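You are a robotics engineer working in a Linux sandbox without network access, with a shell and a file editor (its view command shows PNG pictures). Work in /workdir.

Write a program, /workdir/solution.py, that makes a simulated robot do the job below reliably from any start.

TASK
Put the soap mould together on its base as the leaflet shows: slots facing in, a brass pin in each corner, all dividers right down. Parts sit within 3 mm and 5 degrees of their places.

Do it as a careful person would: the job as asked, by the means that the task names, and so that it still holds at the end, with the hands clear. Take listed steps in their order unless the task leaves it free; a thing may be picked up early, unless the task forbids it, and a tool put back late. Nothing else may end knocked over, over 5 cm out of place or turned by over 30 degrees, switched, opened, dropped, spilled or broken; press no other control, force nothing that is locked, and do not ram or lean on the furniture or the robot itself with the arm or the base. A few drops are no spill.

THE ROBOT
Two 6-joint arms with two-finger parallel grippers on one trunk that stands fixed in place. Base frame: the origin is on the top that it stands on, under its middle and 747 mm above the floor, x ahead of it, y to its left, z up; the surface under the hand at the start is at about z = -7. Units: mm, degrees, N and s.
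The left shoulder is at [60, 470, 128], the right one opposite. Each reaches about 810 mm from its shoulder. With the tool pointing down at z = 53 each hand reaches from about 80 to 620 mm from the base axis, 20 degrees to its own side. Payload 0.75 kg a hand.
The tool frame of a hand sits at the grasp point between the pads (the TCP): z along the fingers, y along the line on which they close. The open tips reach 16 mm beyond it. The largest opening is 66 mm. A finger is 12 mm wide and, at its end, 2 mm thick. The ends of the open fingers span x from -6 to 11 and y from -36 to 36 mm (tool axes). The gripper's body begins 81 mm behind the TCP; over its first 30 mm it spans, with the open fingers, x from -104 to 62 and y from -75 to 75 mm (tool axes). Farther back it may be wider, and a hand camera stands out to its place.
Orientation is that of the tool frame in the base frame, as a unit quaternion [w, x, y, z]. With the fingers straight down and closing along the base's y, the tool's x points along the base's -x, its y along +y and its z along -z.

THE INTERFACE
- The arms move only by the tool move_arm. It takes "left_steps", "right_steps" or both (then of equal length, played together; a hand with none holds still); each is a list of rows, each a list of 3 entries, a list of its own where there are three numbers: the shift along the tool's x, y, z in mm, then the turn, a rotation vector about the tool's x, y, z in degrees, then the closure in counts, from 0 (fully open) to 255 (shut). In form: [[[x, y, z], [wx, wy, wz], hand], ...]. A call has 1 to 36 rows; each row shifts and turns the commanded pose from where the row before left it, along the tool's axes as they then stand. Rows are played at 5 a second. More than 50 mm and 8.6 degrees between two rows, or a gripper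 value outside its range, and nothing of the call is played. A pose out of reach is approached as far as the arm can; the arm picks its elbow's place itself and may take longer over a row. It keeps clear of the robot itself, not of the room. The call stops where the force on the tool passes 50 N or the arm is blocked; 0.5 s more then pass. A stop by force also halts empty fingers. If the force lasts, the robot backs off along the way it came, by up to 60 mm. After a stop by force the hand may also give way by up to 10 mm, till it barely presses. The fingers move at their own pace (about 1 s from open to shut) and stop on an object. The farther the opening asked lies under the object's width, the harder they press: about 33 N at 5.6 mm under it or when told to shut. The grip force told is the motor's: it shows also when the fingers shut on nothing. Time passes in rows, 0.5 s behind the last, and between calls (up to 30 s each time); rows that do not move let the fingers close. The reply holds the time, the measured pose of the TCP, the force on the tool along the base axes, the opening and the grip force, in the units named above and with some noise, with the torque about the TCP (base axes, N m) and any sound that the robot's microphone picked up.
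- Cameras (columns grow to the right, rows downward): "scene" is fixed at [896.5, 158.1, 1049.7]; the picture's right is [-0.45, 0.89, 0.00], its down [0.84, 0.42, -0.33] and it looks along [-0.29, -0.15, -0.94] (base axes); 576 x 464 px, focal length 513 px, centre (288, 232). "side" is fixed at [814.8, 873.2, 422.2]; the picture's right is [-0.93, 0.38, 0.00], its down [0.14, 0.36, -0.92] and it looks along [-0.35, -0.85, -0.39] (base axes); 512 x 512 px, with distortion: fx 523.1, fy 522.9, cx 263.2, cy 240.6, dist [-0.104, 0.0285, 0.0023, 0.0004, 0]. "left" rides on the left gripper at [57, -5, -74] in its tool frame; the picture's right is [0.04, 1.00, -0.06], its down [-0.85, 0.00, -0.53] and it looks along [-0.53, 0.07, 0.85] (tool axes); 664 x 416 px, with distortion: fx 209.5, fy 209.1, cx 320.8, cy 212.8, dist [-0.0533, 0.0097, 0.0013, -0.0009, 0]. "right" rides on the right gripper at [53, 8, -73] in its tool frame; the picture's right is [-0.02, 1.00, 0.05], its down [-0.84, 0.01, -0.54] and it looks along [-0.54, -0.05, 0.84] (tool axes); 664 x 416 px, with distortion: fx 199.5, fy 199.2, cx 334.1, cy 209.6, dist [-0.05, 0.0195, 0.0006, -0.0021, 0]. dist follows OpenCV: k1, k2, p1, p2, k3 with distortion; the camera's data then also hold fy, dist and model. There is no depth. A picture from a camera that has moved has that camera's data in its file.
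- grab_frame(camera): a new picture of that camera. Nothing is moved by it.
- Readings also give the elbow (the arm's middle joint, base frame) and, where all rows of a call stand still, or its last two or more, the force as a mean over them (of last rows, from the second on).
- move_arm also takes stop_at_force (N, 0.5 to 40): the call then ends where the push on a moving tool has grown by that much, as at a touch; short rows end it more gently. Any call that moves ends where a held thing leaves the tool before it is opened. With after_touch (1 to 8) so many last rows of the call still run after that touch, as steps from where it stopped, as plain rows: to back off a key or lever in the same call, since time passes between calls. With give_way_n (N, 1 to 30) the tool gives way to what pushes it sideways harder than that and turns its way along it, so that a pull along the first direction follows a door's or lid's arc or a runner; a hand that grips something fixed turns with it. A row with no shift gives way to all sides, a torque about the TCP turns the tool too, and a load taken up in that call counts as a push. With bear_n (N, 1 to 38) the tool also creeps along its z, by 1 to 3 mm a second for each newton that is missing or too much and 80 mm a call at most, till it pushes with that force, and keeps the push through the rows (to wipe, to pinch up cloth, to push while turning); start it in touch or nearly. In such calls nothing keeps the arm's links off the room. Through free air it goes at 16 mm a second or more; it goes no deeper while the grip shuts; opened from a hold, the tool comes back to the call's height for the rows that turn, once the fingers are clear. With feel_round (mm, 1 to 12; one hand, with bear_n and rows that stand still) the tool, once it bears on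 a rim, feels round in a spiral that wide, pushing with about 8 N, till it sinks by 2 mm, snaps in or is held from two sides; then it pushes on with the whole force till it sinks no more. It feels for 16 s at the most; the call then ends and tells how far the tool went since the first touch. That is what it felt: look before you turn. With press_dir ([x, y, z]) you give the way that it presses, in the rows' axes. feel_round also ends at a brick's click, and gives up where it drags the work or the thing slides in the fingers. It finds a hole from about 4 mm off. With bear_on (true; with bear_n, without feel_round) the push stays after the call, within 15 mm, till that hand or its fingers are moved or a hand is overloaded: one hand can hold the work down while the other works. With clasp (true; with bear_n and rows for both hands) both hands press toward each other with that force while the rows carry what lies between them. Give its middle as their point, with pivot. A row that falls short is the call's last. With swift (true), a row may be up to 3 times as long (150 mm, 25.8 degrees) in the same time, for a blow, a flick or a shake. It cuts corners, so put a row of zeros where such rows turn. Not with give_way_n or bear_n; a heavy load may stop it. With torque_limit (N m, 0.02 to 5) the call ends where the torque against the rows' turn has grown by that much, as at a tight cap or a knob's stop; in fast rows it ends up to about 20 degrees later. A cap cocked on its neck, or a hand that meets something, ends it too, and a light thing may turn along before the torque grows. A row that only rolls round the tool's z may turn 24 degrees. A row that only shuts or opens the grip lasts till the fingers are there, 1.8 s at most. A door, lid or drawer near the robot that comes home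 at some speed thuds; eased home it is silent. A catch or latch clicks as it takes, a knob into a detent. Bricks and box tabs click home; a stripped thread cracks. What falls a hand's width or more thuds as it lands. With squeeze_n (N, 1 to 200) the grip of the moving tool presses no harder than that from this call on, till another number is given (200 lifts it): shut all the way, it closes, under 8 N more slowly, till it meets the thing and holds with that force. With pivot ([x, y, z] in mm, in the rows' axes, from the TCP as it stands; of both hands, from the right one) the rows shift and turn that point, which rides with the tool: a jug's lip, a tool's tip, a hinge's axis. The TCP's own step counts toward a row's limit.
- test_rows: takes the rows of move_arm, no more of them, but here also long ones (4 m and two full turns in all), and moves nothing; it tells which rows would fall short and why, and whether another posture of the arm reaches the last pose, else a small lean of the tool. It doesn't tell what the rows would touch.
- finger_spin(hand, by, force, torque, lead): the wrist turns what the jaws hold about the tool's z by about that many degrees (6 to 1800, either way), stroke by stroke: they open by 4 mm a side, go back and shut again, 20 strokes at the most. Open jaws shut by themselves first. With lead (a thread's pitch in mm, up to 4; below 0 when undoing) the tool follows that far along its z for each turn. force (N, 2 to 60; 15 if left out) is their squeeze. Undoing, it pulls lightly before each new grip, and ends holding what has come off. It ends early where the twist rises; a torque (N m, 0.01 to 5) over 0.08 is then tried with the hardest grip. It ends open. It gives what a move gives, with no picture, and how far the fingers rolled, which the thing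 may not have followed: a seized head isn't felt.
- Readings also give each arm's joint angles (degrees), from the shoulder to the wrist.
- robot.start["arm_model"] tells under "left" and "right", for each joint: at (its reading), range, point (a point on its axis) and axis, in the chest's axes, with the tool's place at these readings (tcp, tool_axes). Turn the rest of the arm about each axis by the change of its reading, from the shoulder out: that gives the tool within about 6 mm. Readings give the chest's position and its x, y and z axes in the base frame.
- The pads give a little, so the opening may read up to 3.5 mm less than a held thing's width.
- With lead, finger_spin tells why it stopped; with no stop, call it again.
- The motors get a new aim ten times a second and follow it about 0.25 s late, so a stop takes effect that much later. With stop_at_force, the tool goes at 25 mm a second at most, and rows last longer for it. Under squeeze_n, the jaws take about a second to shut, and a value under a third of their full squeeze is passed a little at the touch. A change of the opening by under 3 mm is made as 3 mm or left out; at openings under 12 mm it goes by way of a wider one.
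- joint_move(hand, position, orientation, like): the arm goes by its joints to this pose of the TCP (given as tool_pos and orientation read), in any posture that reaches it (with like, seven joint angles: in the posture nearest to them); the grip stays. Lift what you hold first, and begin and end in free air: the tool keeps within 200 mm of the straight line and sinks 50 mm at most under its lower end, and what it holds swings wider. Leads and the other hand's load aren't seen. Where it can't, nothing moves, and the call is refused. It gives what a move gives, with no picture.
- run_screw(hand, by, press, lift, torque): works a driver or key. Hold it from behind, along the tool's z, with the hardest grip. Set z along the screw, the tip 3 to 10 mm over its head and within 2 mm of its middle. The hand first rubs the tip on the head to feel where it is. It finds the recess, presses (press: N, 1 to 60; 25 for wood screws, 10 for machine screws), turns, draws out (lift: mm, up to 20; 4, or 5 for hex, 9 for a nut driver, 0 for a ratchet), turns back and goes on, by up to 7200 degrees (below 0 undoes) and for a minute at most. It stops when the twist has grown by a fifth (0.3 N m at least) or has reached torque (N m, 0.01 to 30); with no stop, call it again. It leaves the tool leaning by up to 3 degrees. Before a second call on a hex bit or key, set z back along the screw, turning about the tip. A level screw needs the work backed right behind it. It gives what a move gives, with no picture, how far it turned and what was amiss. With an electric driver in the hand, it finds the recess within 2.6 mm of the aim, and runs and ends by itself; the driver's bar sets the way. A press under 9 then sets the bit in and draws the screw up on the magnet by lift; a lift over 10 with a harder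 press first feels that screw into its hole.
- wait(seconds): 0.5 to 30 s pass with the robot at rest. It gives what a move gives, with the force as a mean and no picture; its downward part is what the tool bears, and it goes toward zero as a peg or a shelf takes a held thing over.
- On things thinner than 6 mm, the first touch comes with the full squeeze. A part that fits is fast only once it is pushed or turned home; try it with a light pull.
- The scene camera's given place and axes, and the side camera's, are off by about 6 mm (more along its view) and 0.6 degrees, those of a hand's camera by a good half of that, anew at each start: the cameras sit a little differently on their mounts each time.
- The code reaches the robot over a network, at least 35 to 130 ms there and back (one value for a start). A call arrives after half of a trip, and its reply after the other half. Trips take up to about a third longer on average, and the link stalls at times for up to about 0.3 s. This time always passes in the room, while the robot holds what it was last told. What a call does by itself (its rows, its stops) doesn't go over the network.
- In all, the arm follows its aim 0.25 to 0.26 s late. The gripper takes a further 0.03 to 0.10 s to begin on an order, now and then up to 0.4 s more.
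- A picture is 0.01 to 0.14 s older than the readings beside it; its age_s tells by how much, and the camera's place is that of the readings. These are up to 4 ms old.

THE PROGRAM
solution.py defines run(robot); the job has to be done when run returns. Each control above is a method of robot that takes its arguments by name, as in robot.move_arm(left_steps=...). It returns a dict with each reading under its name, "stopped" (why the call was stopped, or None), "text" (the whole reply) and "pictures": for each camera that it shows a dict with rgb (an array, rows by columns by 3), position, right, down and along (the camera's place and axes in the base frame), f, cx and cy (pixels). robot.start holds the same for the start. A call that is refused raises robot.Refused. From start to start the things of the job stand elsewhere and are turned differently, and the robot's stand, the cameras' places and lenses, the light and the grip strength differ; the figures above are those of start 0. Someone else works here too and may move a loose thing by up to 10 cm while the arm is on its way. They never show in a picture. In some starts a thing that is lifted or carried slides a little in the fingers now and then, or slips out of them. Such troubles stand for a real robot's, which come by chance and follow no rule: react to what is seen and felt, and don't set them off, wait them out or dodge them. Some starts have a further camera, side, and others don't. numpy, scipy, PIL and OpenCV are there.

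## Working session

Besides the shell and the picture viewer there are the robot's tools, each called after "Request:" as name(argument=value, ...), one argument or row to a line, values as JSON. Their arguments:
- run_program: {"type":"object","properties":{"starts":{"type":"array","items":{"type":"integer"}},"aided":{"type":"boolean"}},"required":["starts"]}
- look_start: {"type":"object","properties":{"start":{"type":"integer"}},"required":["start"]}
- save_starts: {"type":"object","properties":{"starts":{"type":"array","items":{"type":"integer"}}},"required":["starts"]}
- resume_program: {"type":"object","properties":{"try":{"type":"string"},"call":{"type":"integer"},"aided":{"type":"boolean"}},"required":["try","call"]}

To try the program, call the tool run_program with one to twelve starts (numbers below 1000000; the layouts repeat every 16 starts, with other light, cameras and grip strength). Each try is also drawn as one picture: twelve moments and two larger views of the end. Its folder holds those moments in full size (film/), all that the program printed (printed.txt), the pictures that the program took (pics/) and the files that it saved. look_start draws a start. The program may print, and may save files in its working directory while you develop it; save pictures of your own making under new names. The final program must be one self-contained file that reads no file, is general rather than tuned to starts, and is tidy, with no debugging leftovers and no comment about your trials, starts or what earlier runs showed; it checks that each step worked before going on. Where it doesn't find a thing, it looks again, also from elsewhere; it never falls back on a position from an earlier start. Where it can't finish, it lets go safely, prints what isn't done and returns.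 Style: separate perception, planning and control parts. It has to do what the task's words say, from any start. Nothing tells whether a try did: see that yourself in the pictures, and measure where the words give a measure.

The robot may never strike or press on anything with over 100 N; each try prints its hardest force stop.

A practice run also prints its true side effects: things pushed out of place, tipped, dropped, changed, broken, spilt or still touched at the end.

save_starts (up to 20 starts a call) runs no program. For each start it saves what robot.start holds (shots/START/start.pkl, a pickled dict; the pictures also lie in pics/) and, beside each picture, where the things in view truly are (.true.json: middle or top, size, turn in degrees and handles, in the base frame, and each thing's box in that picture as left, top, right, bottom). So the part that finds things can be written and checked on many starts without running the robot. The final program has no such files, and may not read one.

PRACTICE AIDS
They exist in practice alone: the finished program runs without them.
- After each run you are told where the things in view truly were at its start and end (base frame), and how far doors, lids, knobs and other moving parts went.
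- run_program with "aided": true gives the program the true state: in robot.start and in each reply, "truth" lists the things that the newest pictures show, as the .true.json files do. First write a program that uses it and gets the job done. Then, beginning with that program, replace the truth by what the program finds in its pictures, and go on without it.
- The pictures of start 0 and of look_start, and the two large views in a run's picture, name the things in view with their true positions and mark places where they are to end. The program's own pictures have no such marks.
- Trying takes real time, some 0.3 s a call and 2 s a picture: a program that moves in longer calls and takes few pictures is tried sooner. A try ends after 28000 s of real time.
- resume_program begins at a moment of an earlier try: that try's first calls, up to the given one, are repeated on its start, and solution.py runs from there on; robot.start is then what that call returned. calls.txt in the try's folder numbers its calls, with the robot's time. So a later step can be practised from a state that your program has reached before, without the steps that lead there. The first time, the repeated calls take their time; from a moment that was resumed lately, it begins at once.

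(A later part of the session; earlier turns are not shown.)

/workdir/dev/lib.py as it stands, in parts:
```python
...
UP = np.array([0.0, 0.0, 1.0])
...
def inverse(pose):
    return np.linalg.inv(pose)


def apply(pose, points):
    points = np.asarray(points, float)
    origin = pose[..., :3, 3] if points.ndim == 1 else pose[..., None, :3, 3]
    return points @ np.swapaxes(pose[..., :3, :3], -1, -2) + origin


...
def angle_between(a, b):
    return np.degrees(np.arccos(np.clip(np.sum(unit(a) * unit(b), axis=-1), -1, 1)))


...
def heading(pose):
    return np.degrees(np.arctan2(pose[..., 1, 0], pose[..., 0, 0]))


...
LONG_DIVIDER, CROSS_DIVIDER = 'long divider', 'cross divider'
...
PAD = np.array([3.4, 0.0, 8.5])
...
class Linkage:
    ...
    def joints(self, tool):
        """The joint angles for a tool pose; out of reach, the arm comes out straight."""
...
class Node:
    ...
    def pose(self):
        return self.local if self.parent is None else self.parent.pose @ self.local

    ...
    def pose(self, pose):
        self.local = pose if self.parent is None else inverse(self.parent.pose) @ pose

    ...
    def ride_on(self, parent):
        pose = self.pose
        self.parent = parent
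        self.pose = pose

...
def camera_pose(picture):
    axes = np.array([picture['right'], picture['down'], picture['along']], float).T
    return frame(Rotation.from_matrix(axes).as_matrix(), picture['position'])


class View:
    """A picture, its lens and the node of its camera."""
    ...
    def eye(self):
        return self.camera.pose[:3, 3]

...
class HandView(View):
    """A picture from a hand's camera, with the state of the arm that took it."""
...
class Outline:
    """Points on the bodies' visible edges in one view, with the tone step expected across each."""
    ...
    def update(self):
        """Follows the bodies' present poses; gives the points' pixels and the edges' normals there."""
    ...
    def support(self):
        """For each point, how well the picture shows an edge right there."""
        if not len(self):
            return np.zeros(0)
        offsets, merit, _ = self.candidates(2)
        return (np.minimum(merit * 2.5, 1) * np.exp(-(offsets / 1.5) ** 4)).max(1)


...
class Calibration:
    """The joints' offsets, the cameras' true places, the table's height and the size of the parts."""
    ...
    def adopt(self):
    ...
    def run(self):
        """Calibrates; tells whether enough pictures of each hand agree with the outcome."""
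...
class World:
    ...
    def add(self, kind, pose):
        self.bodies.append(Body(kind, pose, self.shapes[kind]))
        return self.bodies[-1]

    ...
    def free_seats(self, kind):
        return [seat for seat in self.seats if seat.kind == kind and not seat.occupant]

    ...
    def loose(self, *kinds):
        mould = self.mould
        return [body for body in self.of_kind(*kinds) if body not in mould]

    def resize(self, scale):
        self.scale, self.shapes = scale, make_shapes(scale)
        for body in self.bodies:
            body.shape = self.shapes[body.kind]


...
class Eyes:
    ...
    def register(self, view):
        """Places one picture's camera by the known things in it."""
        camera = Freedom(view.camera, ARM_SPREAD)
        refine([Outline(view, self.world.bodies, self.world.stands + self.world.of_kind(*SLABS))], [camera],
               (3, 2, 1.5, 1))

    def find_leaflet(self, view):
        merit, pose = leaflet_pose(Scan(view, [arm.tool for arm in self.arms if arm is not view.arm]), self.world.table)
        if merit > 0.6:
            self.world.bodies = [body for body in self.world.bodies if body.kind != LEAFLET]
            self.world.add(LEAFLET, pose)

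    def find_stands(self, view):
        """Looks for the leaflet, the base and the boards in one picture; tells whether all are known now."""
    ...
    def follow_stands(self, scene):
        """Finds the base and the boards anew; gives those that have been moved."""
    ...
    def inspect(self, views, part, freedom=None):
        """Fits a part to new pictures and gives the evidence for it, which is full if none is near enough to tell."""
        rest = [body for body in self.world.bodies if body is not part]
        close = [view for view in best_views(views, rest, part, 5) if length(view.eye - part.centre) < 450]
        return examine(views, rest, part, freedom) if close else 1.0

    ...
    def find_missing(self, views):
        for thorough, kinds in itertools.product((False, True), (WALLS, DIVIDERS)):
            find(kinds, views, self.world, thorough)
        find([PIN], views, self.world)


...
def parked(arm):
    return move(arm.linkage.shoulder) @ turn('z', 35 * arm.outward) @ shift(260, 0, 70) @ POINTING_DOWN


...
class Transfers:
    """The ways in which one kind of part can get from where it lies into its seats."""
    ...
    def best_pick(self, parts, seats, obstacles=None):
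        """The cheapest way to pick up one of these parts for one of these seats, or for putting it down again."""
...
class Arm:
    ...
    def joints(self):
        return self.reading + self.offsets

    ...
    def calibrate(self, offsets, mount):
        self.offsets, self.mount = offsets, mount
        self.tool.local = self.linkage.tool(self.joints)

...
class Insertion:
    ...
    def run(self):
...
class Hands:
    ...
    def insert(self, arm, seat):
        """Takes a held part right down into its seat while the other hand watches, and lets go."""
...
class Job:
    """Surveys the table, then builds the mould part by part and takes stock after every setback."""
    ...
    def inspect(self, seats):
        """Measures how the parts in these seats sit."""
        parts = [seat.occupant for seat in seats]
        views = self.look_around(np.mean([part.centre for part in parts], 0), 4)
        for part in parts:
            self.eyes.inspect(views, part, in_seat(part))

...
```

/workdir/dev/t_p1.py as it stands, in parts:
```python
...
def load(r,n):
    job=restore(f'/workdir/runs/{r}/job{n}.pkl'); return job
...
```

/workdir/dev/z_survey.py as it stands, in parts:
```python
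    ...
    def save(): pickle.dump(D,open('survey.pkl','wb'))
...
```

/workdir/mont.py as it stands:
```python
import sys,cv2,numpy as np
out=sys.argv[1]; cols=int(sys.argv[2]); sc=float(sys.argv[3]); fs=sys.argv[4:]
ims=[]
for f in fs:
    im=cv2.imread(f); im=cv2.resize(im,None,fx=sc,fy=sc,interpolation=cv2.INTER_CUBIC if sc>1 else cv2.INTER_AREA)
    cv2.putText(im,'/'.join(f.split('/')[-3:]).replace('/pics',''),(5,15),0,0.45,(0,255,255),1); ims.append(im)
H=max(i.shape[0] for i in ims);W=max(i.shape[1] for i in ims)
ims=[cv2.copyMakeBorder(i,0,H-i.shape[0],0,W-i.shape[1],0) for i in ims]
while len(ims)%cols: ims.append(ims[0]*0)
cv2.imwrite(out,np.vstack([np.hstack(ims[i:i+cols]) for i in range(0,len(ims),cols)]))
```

View /workdir/v/a.png

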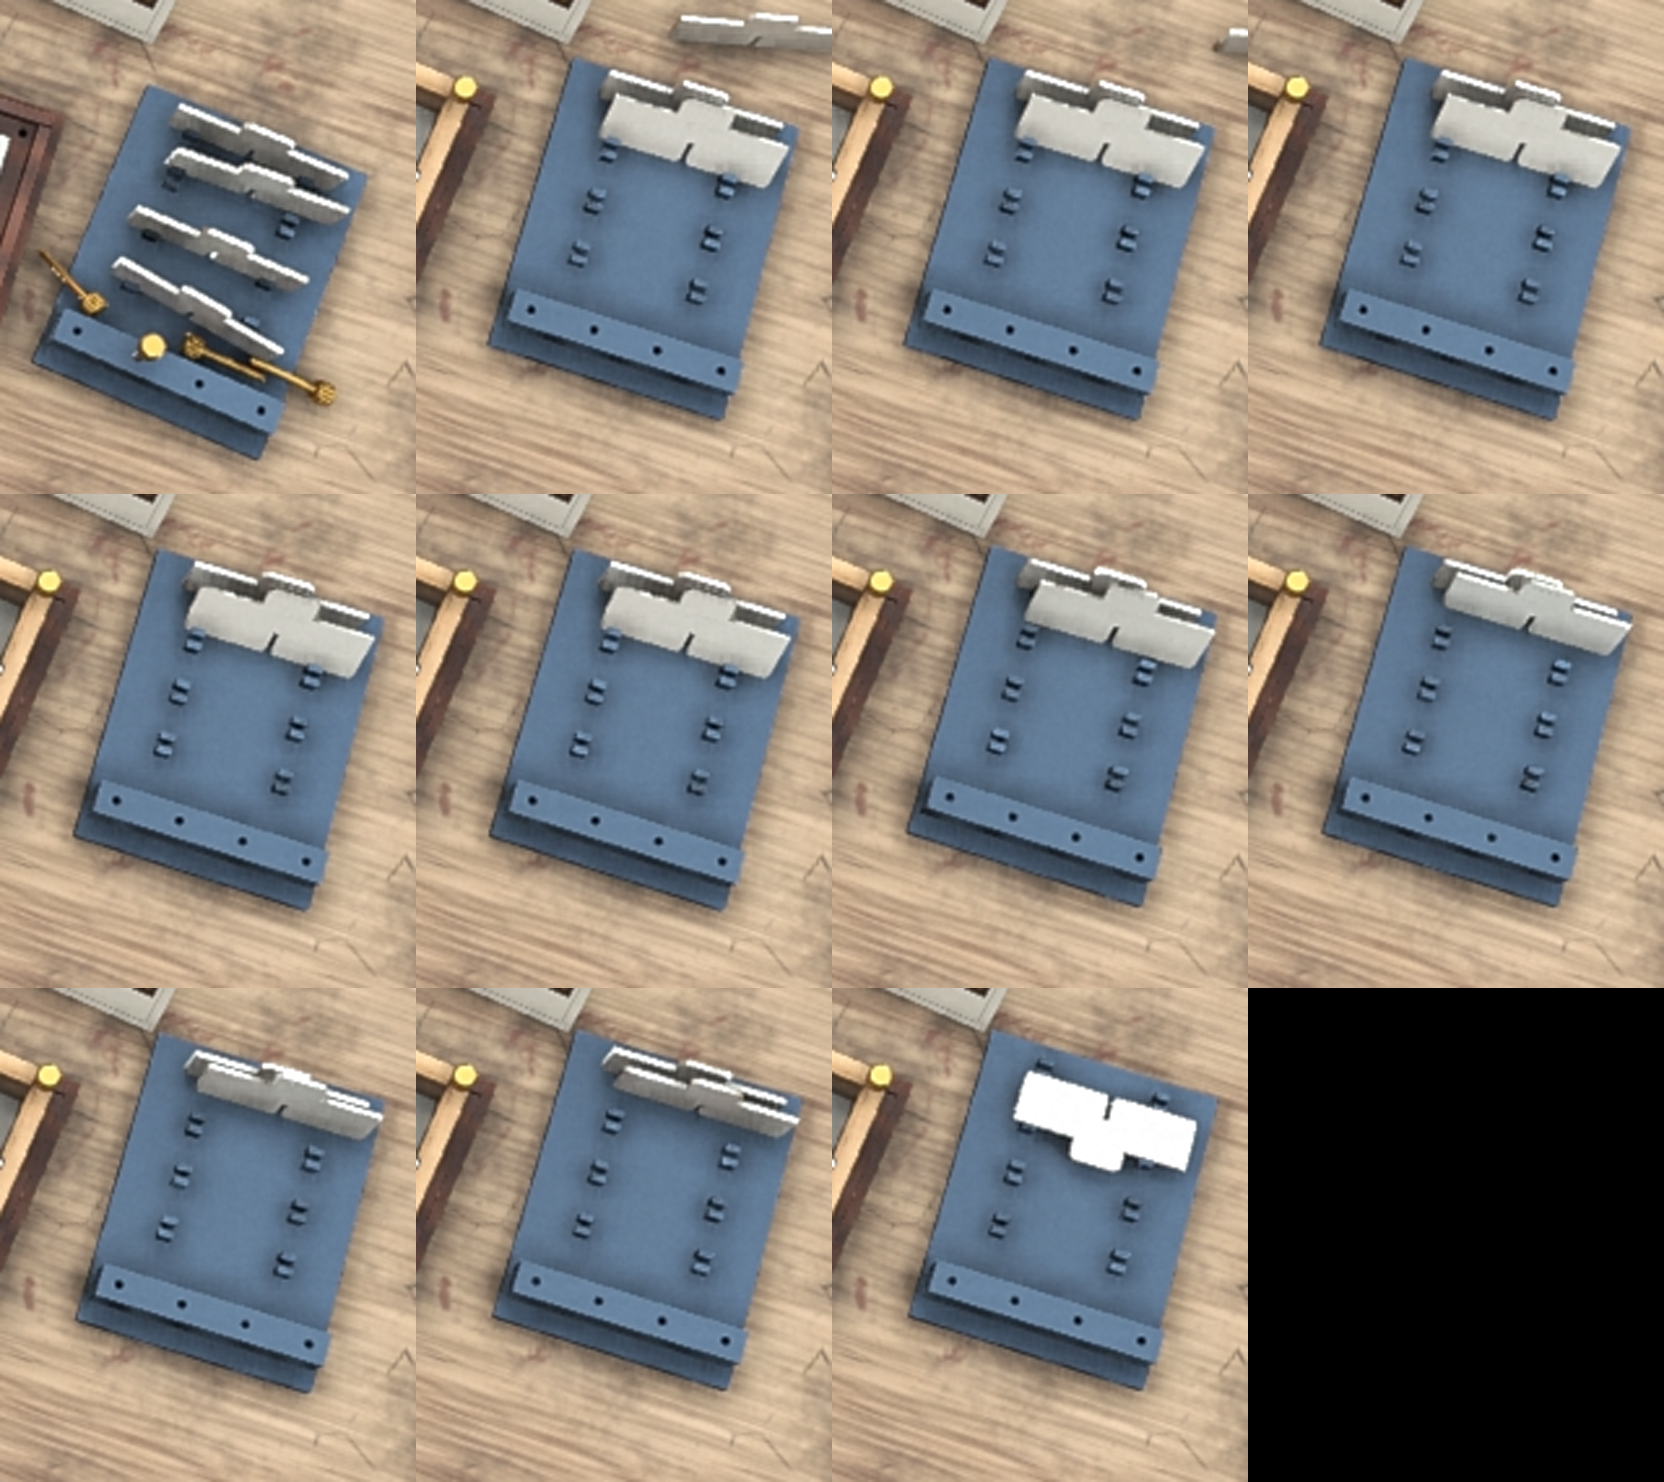

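```bash
cd /workdir; P=runs/032_start98/pics; ls $P/*.png | xargs -n1 basename | awk -F_ '$1>300 && $1<680' | tr '\n' ' ' | sed 's/.png//g'; echo; python - <<'EOF'
import json,glob,os
for f in sorted(glob.glob('/workdir/runs/032_start98/pics/*_left.json'),key=lambda f:int(os.path.basename(f).split('_')[0])):
    n=int(os.path.basename(f).split('_')[0]); j=json.load(open(f))
    if 280<n<680: print(n,[round(v) for v in j['position']],end='; ')
EOF
```

```text
301_left 302_right 305_left 310_left 320_left 324_left 325_right 330_left 331_right 335_left 336_right 340_left 341_right 352_left 353_right 356_left 357_right 362_left 367_left 372_left 376_left 377_right 382_left 383_right 387_left 388_right 399_left 400_right 403_left 404_right 409_left 413_left 422_left 427_left 428_right 430_left 431_right 437_right 443_right 444_left 446_right 447_left 451_right 452_left 463_right 464_left 466_right 467_left 471_right 472_left 477_left 485_left 488_left 490_left 495_left 497_left 503_left 505_left 507_left 512_left 517_left 518_right 520_left 521_right 528_right 531_right 532_left 535_right 536_left 540_right 541_left 553_right 554_left 556_right 557_left 559_right 560_left 563_right 564_left 567_right 569_right 574_right 579_right 580_left 585_right 586_left 588_right 589_left 595_right 596_left 604_right 605_left 608_right 609_left 614_left 616_left 623_left 626_left 627_right 629_left 630_right 636_right 640_right 641_left 647_right 648_left 655_right 656_left 664_right 665_left 668_right 669_left 673_left 678_scene 
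282 [466, 62, 191]; 290 [469, 58, 175]; 297 [469, 57, 163]; 301 [470, 57, 204]; 305 [577, 231, 166]; 310 [579, 231, 147]; 320 [581, 232, 186]; 324 [468, 131, 220]; 330 [467, 133, 208]; 335 [466, 134, 206]; 340 [467, 134, 191]; 352 [466, 134, 143]; 356 [464, 134, 184]; 362 [618, 348, 134]; 367 [611, 352, 116]; 372 [619, 350, 156]; 376 [534, 101, 175]; 382 [532, 106, 155]; 387 [532, 106, 140]; 399 [534, 105, 93]; 403 [534, 105, 134]; 409 [564, 138, 129]; 413 [562, 143, 107]; 422 [566, 140, 150]; 427 [386, 47, 233]; 430 [386, 47, 233]; 444 [433, -11, 231]; 447 [433, -11, 231]; 452 [433, -11, 231]; 464 [433, -11, 231]; 467 [433, -11, 231]; 472 [433, -11, 231]; 477 [554, 316, 136]; 485 [513, 340, 172]; 488 [543, 195, 185]; 490 [542, 193, 173]; 495 [541, 193, 202]; 497 [324, 287, 156]; 503 [325, 292, 178]; 505 [565, 268, 143]; 507 [561, 268, 123]; 512 [566, 268, 166]; 517 [411, 60, 234]; 520 [411, 60, 234]; 532 [307, -76, 269]; 536 [307, -76, 269]; 541 [307, -76, 269]; 554 [307, -76, 269]; 557 [307, -76, 269]; 560 [307, -76, 269]; 564 [307, -76, 269]; 580 [308, 38, 234]; 586 [308, 38, 234]; 589 [308, 38, 234]; 596 [308, 38, 234]; 605 [308, 38, 234]; 609 [308, 38, 234]; 614 [512, 287, 175]; 616 [512, 287, 163]; 623 [511, 290, 194]; 626 [400, 42, 258]; 629 [400, 42, 258]; 641 [489, 91, 200]; 648 [489, 91, 200]; 656 [489, 91, 200]; 665 [489, 91, 200]; 669 [489, 91, 200]; 673 [424, 153, 133]; 
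```

```bash
cd /workdir; P=runs/032_start98/pics; python mont.py v/a.png 3 0.85 $P/{477,485,488,490,495,497,503,505,512,614,623,673}_left.png
```

```text
(no output)
```

View /workdir/v/a.png

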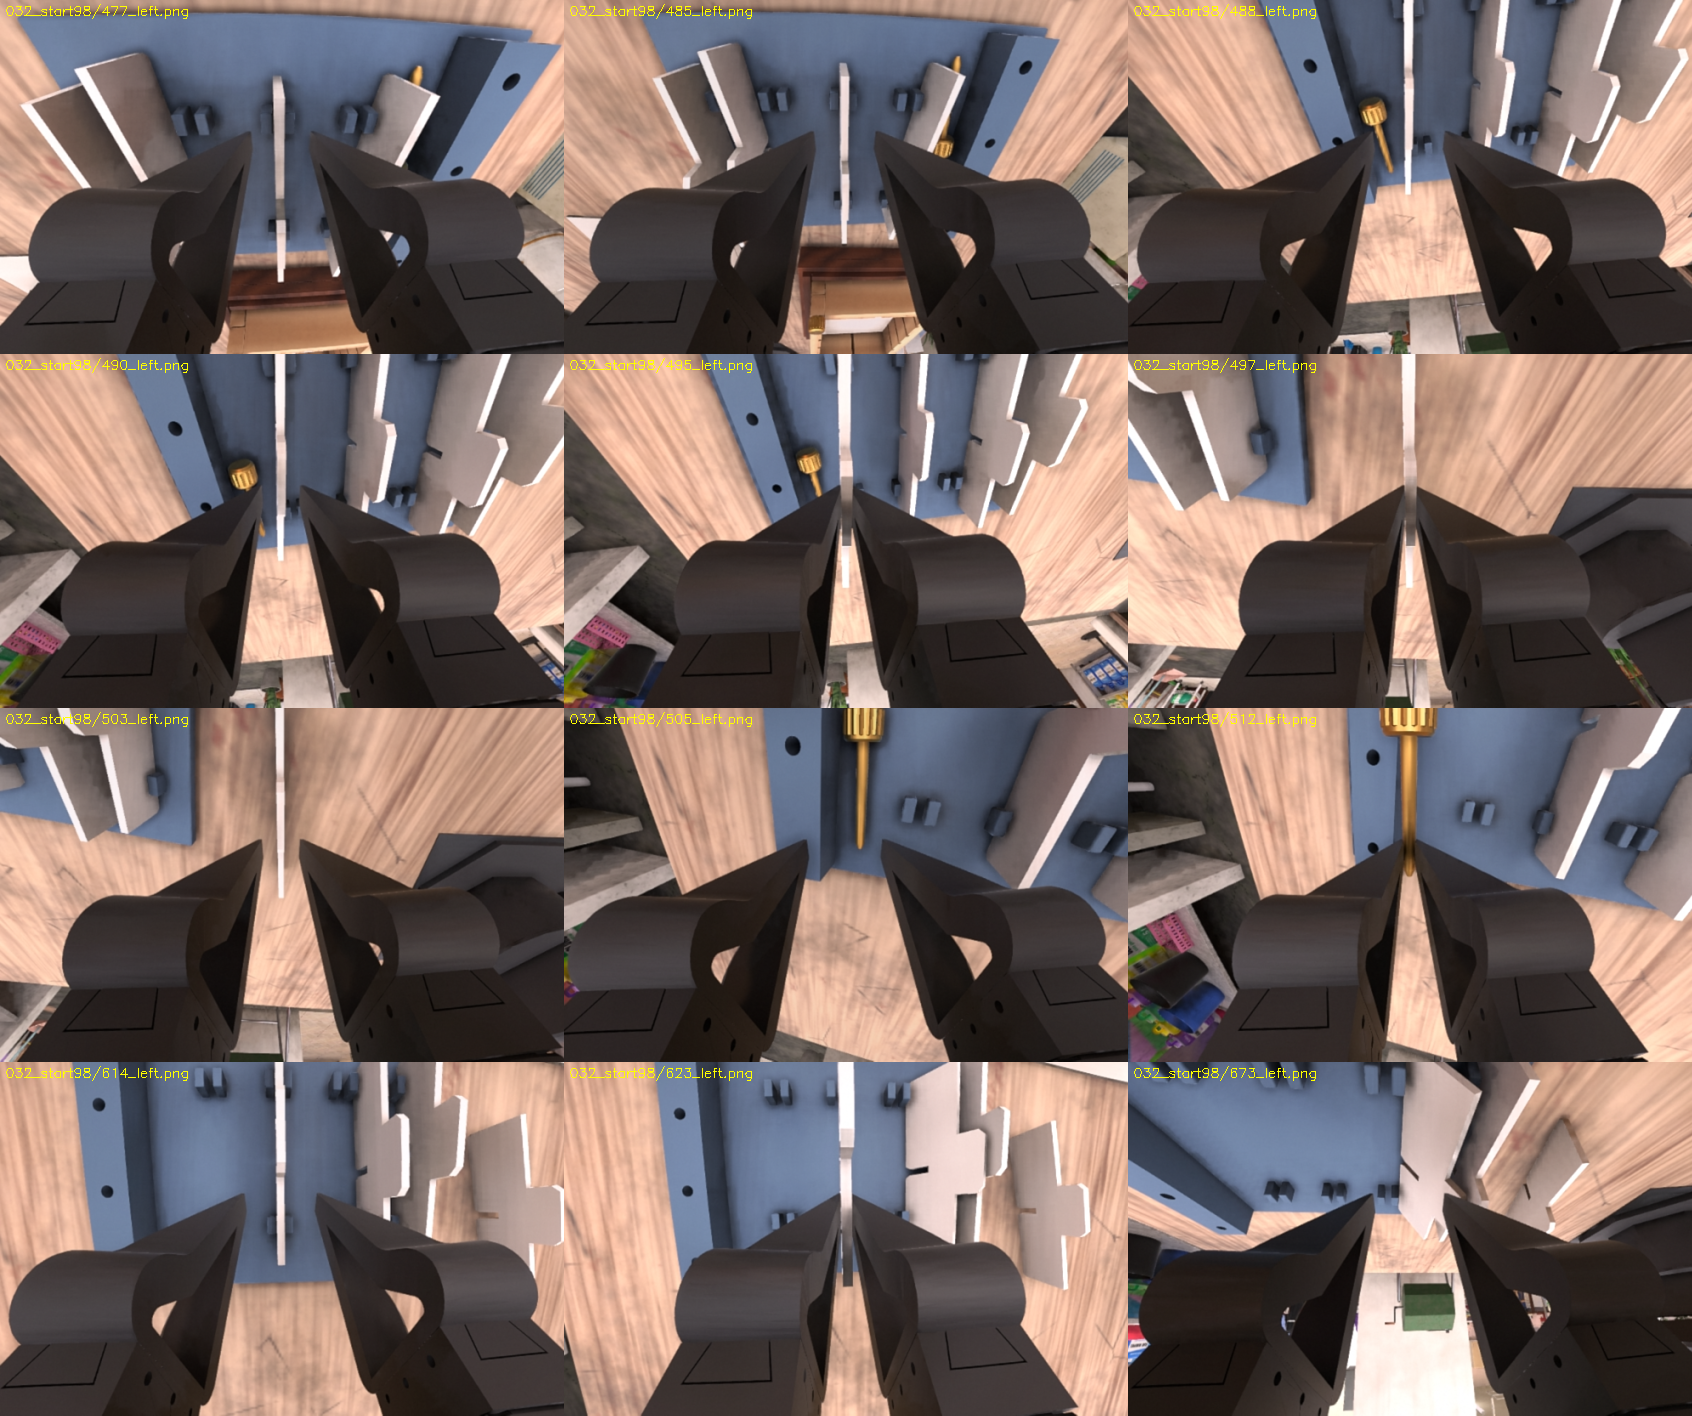

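```bash
cd /workdir; export OMP_NUM_THREADS=1 OPENBLAS_NUM_THREADS=1; cat dev/trace_body.py | head -150; cat runs/032_start98/pics/760_left.json | head -c 700; ls runs/032_start98/pics/*.png | xargs -n1 basename | awk -F_ '$1+0<100' | tr '\n' ' ' | sed 's/.png//g'
```

```text
# dev tracing: wraps the program's classes; writes log.txt, overlays oNNN.jpg and snapshots sNNN.pkl
import pickle,time,traceback,functools
np.set_printoptions(precision=1,suppress=True,linewidth=250,floatmode='fixed')
_S=dict(n=0,calls=0,clock=0,truth=None,job=None,seat=None,depth=0,outl=None); _LOG=open('log.txt','w')
def _f(v): return '['+' '.join(f'{x:.1f}' for x in np.ravel(v))+']'
def _log(*a): print(f"{_S['calls']:4d} {_S['clock']:5.0f}"+' '*_S['depth'],*[_f(x) if isinstance(x,(np.ndarray,tuple)) else f'{x:.2f}' if isinstance(x,(float,np.floating)) else x for x in a],file=_LOG,flush=True)
def _draw(o,sc=2):
    v=o.view; im=cv2.resize(v.rgb[...,::-1].astype(np.uint8),None,fx=sc,fy=sc,interpolation=cv2.INTER_CUBIC)
    if len(o):
        sp=o.support(); px,_=o.update()
        for p,s in zip(px,sp): cv2.circle(im,tuple(((p+.5)*sc*16-8).astype(int).tolist()),16,(0,255,0) if s>.5 else (255,0,255),-1,cv2.LINE_AA,4)
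    return im
class _Robot:
    def __init__(s,r): s.r=r; s.start=r.start; s.Refused=r.Refused
    def __getattr__(s,name):
        if name.startswith('__'): raise AttributeError(name)
        def call(**k):
            r=getattr(s.r,name)(**k); _S['calls']+=1; _S['clock']=r.get('clock',_S['clock'])
            if r.get('truth'): _S['truth']=r['truth']
            if name=='grab_frame': _S.setdefault('pics',[]).append(r['pictures'][k['camera']])
            else:
                odd=[l for l in r['text'].split('\n') if any(w in l.lower() for w in('sound','heard','thud','click','stopped','short'))]
                if odd: _log('!!',' | '.join(odd)[:300])
            return r
        return call
class _P(pickle.Pickler):
    def persistent_id(s,o):
        if isinstance(o,_Robot): return 'robot'
        if isinstance(o,Transfers): return 'transfers'
        if isinstance(o,Shape): return 'shape'
    def reducer_override(s,o):
        if isinstance(o,type) and globals().get(o.__name__) is o and o.__name__ in('Node','Body','Arm','World','Seat','Eyes','Hands','Job','Linkage','Grasps','Freedom'): return eval,(f"__import__('sys')._classes['{o.__name__}']",)
        return NotImplemented
class _U(pickle.Unpickler):
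    def persistent_load(s,i): return _S.get('robot') if i=='robot' else None
def _save(name,obj):
    try: _P(open(name,'wb')).dump(obj)
    except Exception as e: _log('save failed',repr(e))
def _restore(name):
    import sys; sys._classes=globals(); o=_U(open(name,'rb')).load(); job=o[0] if isinstance(o,tuple) else o; job.world.resize(job.world.scale)
    for a in job.arms: a.tool.shape=hand_shape(round(a.width)); a.__dict__.setdefault('tries',0)
    for b in job.world.bodies: b.__dict__.setdefault('in_doubt',False)
    job.world.__dict__.setdefault('letdowns',[])
    return o
def _short(x):
    if isinstance(x,Arm): return x.side
    if isinstance(x,Seat): _S['seat']=x; return f'seat({x.kind} {x.place[0]:.0f},{x.place[1]:.0f})'
    if isinstance(x,Node): return f'{x.kind}@{_f(x.centre)}'
    if isinstance(x,Grasps): return f'g(pad{_f(apply(x.poses,PAD))} z{_f(x.poses[:3,2])} x{_f(x.poses[:3,0])} w{x.widths:.1f})'
    if isinstance(x,np.ndarray) and x.shape[-2:]==(4,4): x=x.reshape(-1,4,4)[-1]; return f'{_f(x[:3,3])}/{heading(x):.0f}/{angle_between(x[:3,2],UP):.0f}'
    if isinstance(x,np.ndarray): return _f(x)
    if isinstance(x,tuple) and hasattr(x,'cost'): return f'cost {x.cost:.1f}'
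    return str(x)[:30] if isinstance(x,(str,int,float)) else ''
def _wrap(cls,name,after=None,before=None):
    if not hasattr(cls,name): return
    f=getattr(cls,name)
    def g(self,*a,**k):
        if before: before(self,*a)
        _log(name.upper(),*map(_short,a)); _S['depth']+=1
        try: r=f(self,*a,**k)
        except Trouble as e:
            if not hasattr(e,'told'): e.told=1; _log('TROUBLE',e)
            raise
        finally: _S['depth']-=1
        if after: after(self,r,*a)
        return r
    setattr(cls,name,g)
_w0,_o0=Eyes.watch,Eyes.outlines
def _outl(self,*a): _S['outl']=r=_o0(self,*a); return r
def _watch(self,arms,anchors,subject,*a,**k):
    _S['n']+=1; n=_S['n']; _S['pics']=[]; l0=subject.node.local; _save(f's{n:03d}.pkl',(_S['job'],arms,anchors,subject,a,k,_S['calls'])); r=_w0(self,arms,anchors,subject,*a,**k)
    cv2.imwrite(f'o{n:03d}.jpg',np.hstack([_draw(o) for o in _S['outl']])); b=subject.node; s=_S['seat']
    rel=('rel',to_twist(s.relative(b))) if s is not None and s.kind==b.kind and length(s.relative(b)[:2,3])<15 else ()
    _log(f'o{n:03d}',f'ev {r[0]:.2f} {r[1]:.2f} d',to_twist(inverse(subject.offset)@inverse(l0)@b.local@subject.offset),'r',*[round(length((x.tool.pose-x.tool.local)[:3,3])) for x in arms],*rel); return r
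Eyes.watch,Eyes.outlines=_watch,_outl
def _state(job,*a): _log('  known:',' '.join(f"{b.kind[0]}{b.kind.split()[-1][0]}({b.centre[0]:.0f},{b.centre[1]:.0f},{b.centre[2]:.0f};{angle_between(b.pose[:3,2],UP):.0f})" for b in job.world.bodies))
def _sheet(self,r,views):
    _S['n']+=1; ims=[cv2.resize(_draw(Outline(v,self.world.bodies),1),(664,416)) for v in views[:1]+views[1:][-5:]]; ims+=[ims[0]*0]*(6-len(ims))
    cv2.imwrite(f"o{_S['n']:03d}.jpg",np.vstack([np.hstack(ims[:3]),np.hstack(ims[3:])])); _log(f"o{_S['n']:03d} missing",[k for k in SEATS if self.world.missing(k)])
def _fits(ss): return ' '.join(s.kind[0]+s.kind.split()[-1][0]+(_f(s.misfit(s.occupant)) if s.occupant else '-') for s in ss)
def _chk(job,*a): _save(f"job{_S['calls']}.pkl",job)
for _n in('pick','hand_over','insert','put_down','drag','push_down','show','nudge'): _wrap(Hands,_n)
_wrap(Hands,'post_watcher',lambda s,r,w,ps,*a:_log('  dist',[round(length((x.tool.pose@x.mount)[:3,3]-ps[0][:3,3])) for x in r],'q',w.joints))
_wrap(Job,'survey',_state); _wrap(Job,'take_stock',_state,_chk); _wrap(Job,'fetch',None,_chk); _wrap(Job,'deliver',None,_chk); _wrap(Job,'pick'); _wrap(Job,'repair',None,_chk); _wrap(Job,'inspect',lambda j,r,ss:_log('  fit',_fits(ss)),_chk); _wrap(Eyes,'follow_stands',lambda e,r,v:_log('  moved',*map(_short,r),'ev',*[evidence(e.outlines([v],[b]),b) for b in e.world.stands])); _wrap(Job,'make_ready',lambda j,r:_log('  base',_short(j.world.base.pose)),_chk); _wrap(Eyes,'find_missing',_sheet)
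_wrap(BaseMover,'best_pose',lambda m,r:_log('  home',_short(m.home),'target',_short(r),m.costs(np.array([m.home,r]))))
_wrap(Arm,'take',lambda a,r,p,g:_log('  width',a.width,'inhand',to_twist(p.local@g.poses)))
def _go(self,arm,goal,terrain=None):
    c,room=self.route(arm,goal,terrain)
    if room<8: _log('LOWROOM',arm.side,room,_short(arm.tool.pose),_short(goal),'unknown' if terrain else '')
    arm.travel(c)
    if arm.load is not None: arm.check_load()
Hands.go=_go
_p0=Arm.press
def _press(self,f,*a,**k): z=self.tool.pose[:3,3]; _p0(self,f,*a,**k); _log('press',np.min(np.array(f)[:,2]),'moved',self.tool.pose[:3,3]-z)
Arm.press=_press
_wrap(Insertion,'scrape')
for _n in('enter','work_down','press_home'): _wrap(Insertion,_n,lambda s,r,*a:None if r else _log('  failed'),lambda s,*a:_S.update(ins=s))
_s0=Arm.slide
def _slide(self,pose,*a,**k):
    _s0(self,pose,*a,**k); i=_S.get('ins')
    if i is not None and i.part is self.load:
        I=inverse(i.seat.pose); g=to_twist(I@pose@i.part.local); t=to_twist(I@i.part.pose); _log('. aim',g[:3],'err',t-g)
Arm.slide=_slide
_f0=Arm.follow; _J=[]
def _follow(self,path,learning=.35):
    r0,w0,d0=self.reading,self.way,self.drift; _f0(self,path,learning); _J.append((self.side,_S['calls'],learning,len(path),self.load.kind if self.load else '',r0,w0,d0,np.array(path[-1])-self.offsets,self.way,self.command,self.reading))
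Arm.follow=_follow
_fm=Eyes.find_missing
def _fm2(self,views):
    pickle.dump([dict(rgb=v.raw,f=v.focal[0],fy=v.focal[1],cx=v.middle[0]+.5,cy=v.middle[1]+.5,dist=v.lens,pose=v.camera.pose,blind=np.packbits(v.blind)) for v in views],open(f"views{_S['calls']}.pkl",'wb')); _save(f"before{_S['calls']}.pkl",_S['job']); _fm(self,views)
Eyes.find_missing=_fm2
_v0=View.__init__
def _vi(self,p,c): _v0(self,p,c); self.raw=cv2.imencode('.png',np.asarray(p['rgb'],np.uint8))[1]
View.__init__=_vi
MOST_SETBACKS=4
_i0=Job.__init__
def _init(self,robot):
    _S['job']=self
    if not robot.start.get('clock',0): _i0(self,robot)
    else:
        name=open('/workdir/dev/resume.txt').read().strip(); o=_restore(name); self.__dict__.update((o[0] if isinstance(o,tuple) else o).__dict__); self.transfers={k:Transfers(k,self.world,self.arms) for k in SEATS}
        _S['calls']=int(name.split('job')[-1][:-4]); Job.survey=lambda s:None
Job.__init__=_init
_run0=run
def run(robot):
    t=time.process_time(); _S['robot']=_Robot(robot)
    try: _run0(_S['robot'])
    except Exception: _log(traceback.format_exc()); print('CRASH',traceback.format_exc()[-300:])
    w=_S['job'].world; pickle.dump(_J,open('joints.pkl','wb'))
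    if w.of_kind(BASE): _log('END cpu',round(time.process_time()-t),_fits(w.seats))
{"position": [441.2, 343.9, 215.9], "right": [0.5457, -0.8152, 0.1937], "down": [-0.6868, -0.3027, 0.6609], "along": [-0.4801, -0.4936, -0.7251], "f": 243.3, "cx": 339.9, "cy": 212.4, "fy": 243.3, "dist": [-0.0574, 0.0093, 0.0011, -0.0006, 0], "model": "radial", "age_s": 0.041}000_left 000_right 000_scene 000_side 004_scene 005_scene 008_left 011_left 016_left 019_left 022_left 025_left 028_left 031_left 033_left 039_right 041_right 044_right 047_right 049_right 053_right 056_right 058_right 061_right 063_scene 068_scene 071_left 073_left 077_left 081_right 092_right 095_right 
```

Request:
save_starts(
  starts=[98],
)

```text
shots/98: start.pkl, pics/000_scene.true.json, pics/000_right.true.json, pics/000_left.true.json, pics/000_side.true.json
```

```bash
cd /workdir; export OMP_NUM_THREADS=1 OPENBLAS_NUM_THREADS=1; cat > dev/replay.py <<'EOF'
# rebuilds a calibrated Job from the pictures of a plain run (needs shots/START/start.pkl)
import sys,glob,json,pickle,os,cv2,numpy as np
sys.path.insert(0,'/workdir/dev')
import lib; from lib import *
np.set_printoptions(precision=1,suppress=True,linewidth=200)
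class R: Refused=KeyError
class Rep:
    def __init__(s,run):
        s.d=f'/workdir/runs/{run}/pics/'; r=R(); r.start=pickle.load(open(f"/workdir/shots/{run.split('start')[1]}/start.pkl",'rb'))
        s.job=j=Job(r); s.names={int(os.path.basename(f).split('_')[0]):os.path.basename(f)[:-4] for f in glob.glob(s.d+'*.png')}
        sc=[n for n in sorted(s.names) if n and 'scene' in s.names[n]]; s.scenes=sc
        j.eyes.find_stands(s.view(sc[0])); ns=[n for n in sorted(s.names) if sc[1]<n<sc[2]]
        vs=[s.view(n,(66,66,20)[k%3]) for k,n in enumerate(ns)]; scene=s.view(sc[2])
        c=Calibration(j.world,j.arms,[scene],vs); f=f'/workdir/v/cal{run}.npy'
        if os.path.exists(f): c.values=np.load(f); c.adopt()
        else: print('cal',c.run()); np.save(f,c.values)
        j.eyes.find_leaflet(scene); s.survey=[scene]+vs
    def view(s,n,width=66):
        name=s.names[n]; p=json.load(open(s.d+name+'.json')); p['rgb']=cv2.imread(s.d+name+'.png')[...,::-1]
        if 'scene' in name: return View(p,s.job.eyes.overhead)
        arm=s.job.arms['right' in name]; arm.root.pose=np.eye(4); arm.width=width
        arm.reading=arm.linkage.joints(camera_pose(p)@inverse(arm.given_mount)); arm.calibrate(arm.offsets,arm.mount)
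        return HandView(p,arm)
    def park(s):
        for a in s.job.arms: a.reading=a.linkage.joints(parked(a)); a.calibrate(a.offsets,a.mount)
def draw(o,sc=1):
    v=o.view; im=cv2.resize(v.rgb[...,::-1].astype(np.uint8),None,fx=sc,fy=sc,interpolation=cv2.INTER_CUBIC)
    if len(o):
        sp=o.support(); px,_=o.update()
        for p,s in zip(px,sp): cv2.circle(im,tuple(((p+.5)*sc*16-8).astype(int).tolist()),16,(0,255,0) if s>.5 else (255,0,255),-1,cv2.LINE_AA,4)
    return im
def short(b): return f'{b.kind}@{b.centre} h{heading(b.pose):.0f} t{angle_between(b.pose[:3,2],UP):.0f}'
EOF
cat > dev/t_98.py <<'EOF'
from replay import *
import time
r=Rep('032_start98'); j=r.job; w=j.world; r.park()
print('scale',w.scale)
sc=r.view(758); print([short(b) for b in j.eyes.follow_stands(sc)])
for s in w.seats[:9]+w.seats[9:11]: w.add(s.kind,s.pose).ride_on(w.base)
T={k:Transfers(k,w,j.arms) for k in [CROSS_DIVIDER]}
ims=[]
for g in ([758,760,762,764],[776,778,780,782],[795,797,799,801],[814,816,818,820],[863,865,868,870],[886,888,891,894],[907,909,911,914]):
    w.bodies=[b for b in w.bodies if b not in w.loose(CROSS_DIVIDER)]
    vs=[r.view(n) for n in g]; r.park(); j.eyes.follow_stands(vs[0])
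    for v in vs[1:]: j.eyes.register(v)
    t=time.time(); j.eyes.find_missing(vs); print(g[0],round(time.time()-t))
    for b in w.loose(CROSS_DIVIDER):
        p=T[b.kind].best_pick([b],w.free_seats(b.kind))
        print('  ',short(b),'ev %.2f'%j.eyes.inspect(vs,b),'cost %.1f'%p.cost,apply(p.grasp.poses,PAD),p.grasp.widths)
    ims.append(np.hstack([draw(Outline(v,w.bodies)) for v in vs[1:]]))
cv2.imwrite('/workdir/v/a.png',np.vstack([ims[k] for k in (0,4,5)]))
EOF
cd dev; time python t_98.py
```

```text
cal True
scale 1.0673305837582576
['base@[454.8 -80.2  20. ] h-109 t0', 'pin board@[506.7 242.2  20. ] h-13 t0']
758 22
   cross divider@[399.9 266.2  43.7] h-103 t7 ev 0.66 cost 3.1 [ 0.   0.  51.2] 4.2693223350330305
776 20
   cross divider@[397.  266.4  43.6] h-102 t7 ev 0.84 cost inf [-40.6   0.   33.1] 4.2693223350330305
   cross divider@[418.8 273.2  38.3] h-102 t36 ev 0.75 cost inf [-40.6   0.   33.1] 4.2693223350330305
795 22
   cross divider@[396.9 266.4  43.2] h78 t7 ev 0.63 cost 3.1 [ 0.   0.  51.2] 4.2693223350330305
814 4
   cross divider@[393.6 267.1  43.4] h-102 t7 ev 0.87 cost inf [-40.6   0.   33.1] 4.2693223350330305
   cross divider@[413.1 279.5  40. ] h79 t30 ev 0.80 cost inf [-40.6   0.   33.1] 4.2693223350330305
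863 17
   cross divider@[393.8 268.5  43.2] h-102 t6 ev 0.61 cost 3.1 [ 0.   0.  51.2] 4.2693223350330305
886 15
   cross divider@[402.3 279.   43.3] h78 t8 ev 0.59 cost 3.1 [ 0.   0.  51.2] 4.2693223350330305
907 4
   cross divider@[403.5 279.3  43. ] h-102 t0 ev 0.91 cost inf [-40.6   0.   33.1] 4.2693223350330305
   cross divider@[387.8 268.7  43. ] h-102 t0 ev 0.88 cost inf [-40.6   0.   33.1] 4.2693223350330305
real	3m2.142s
user	2m57.230s
sys	0m3.773s
```

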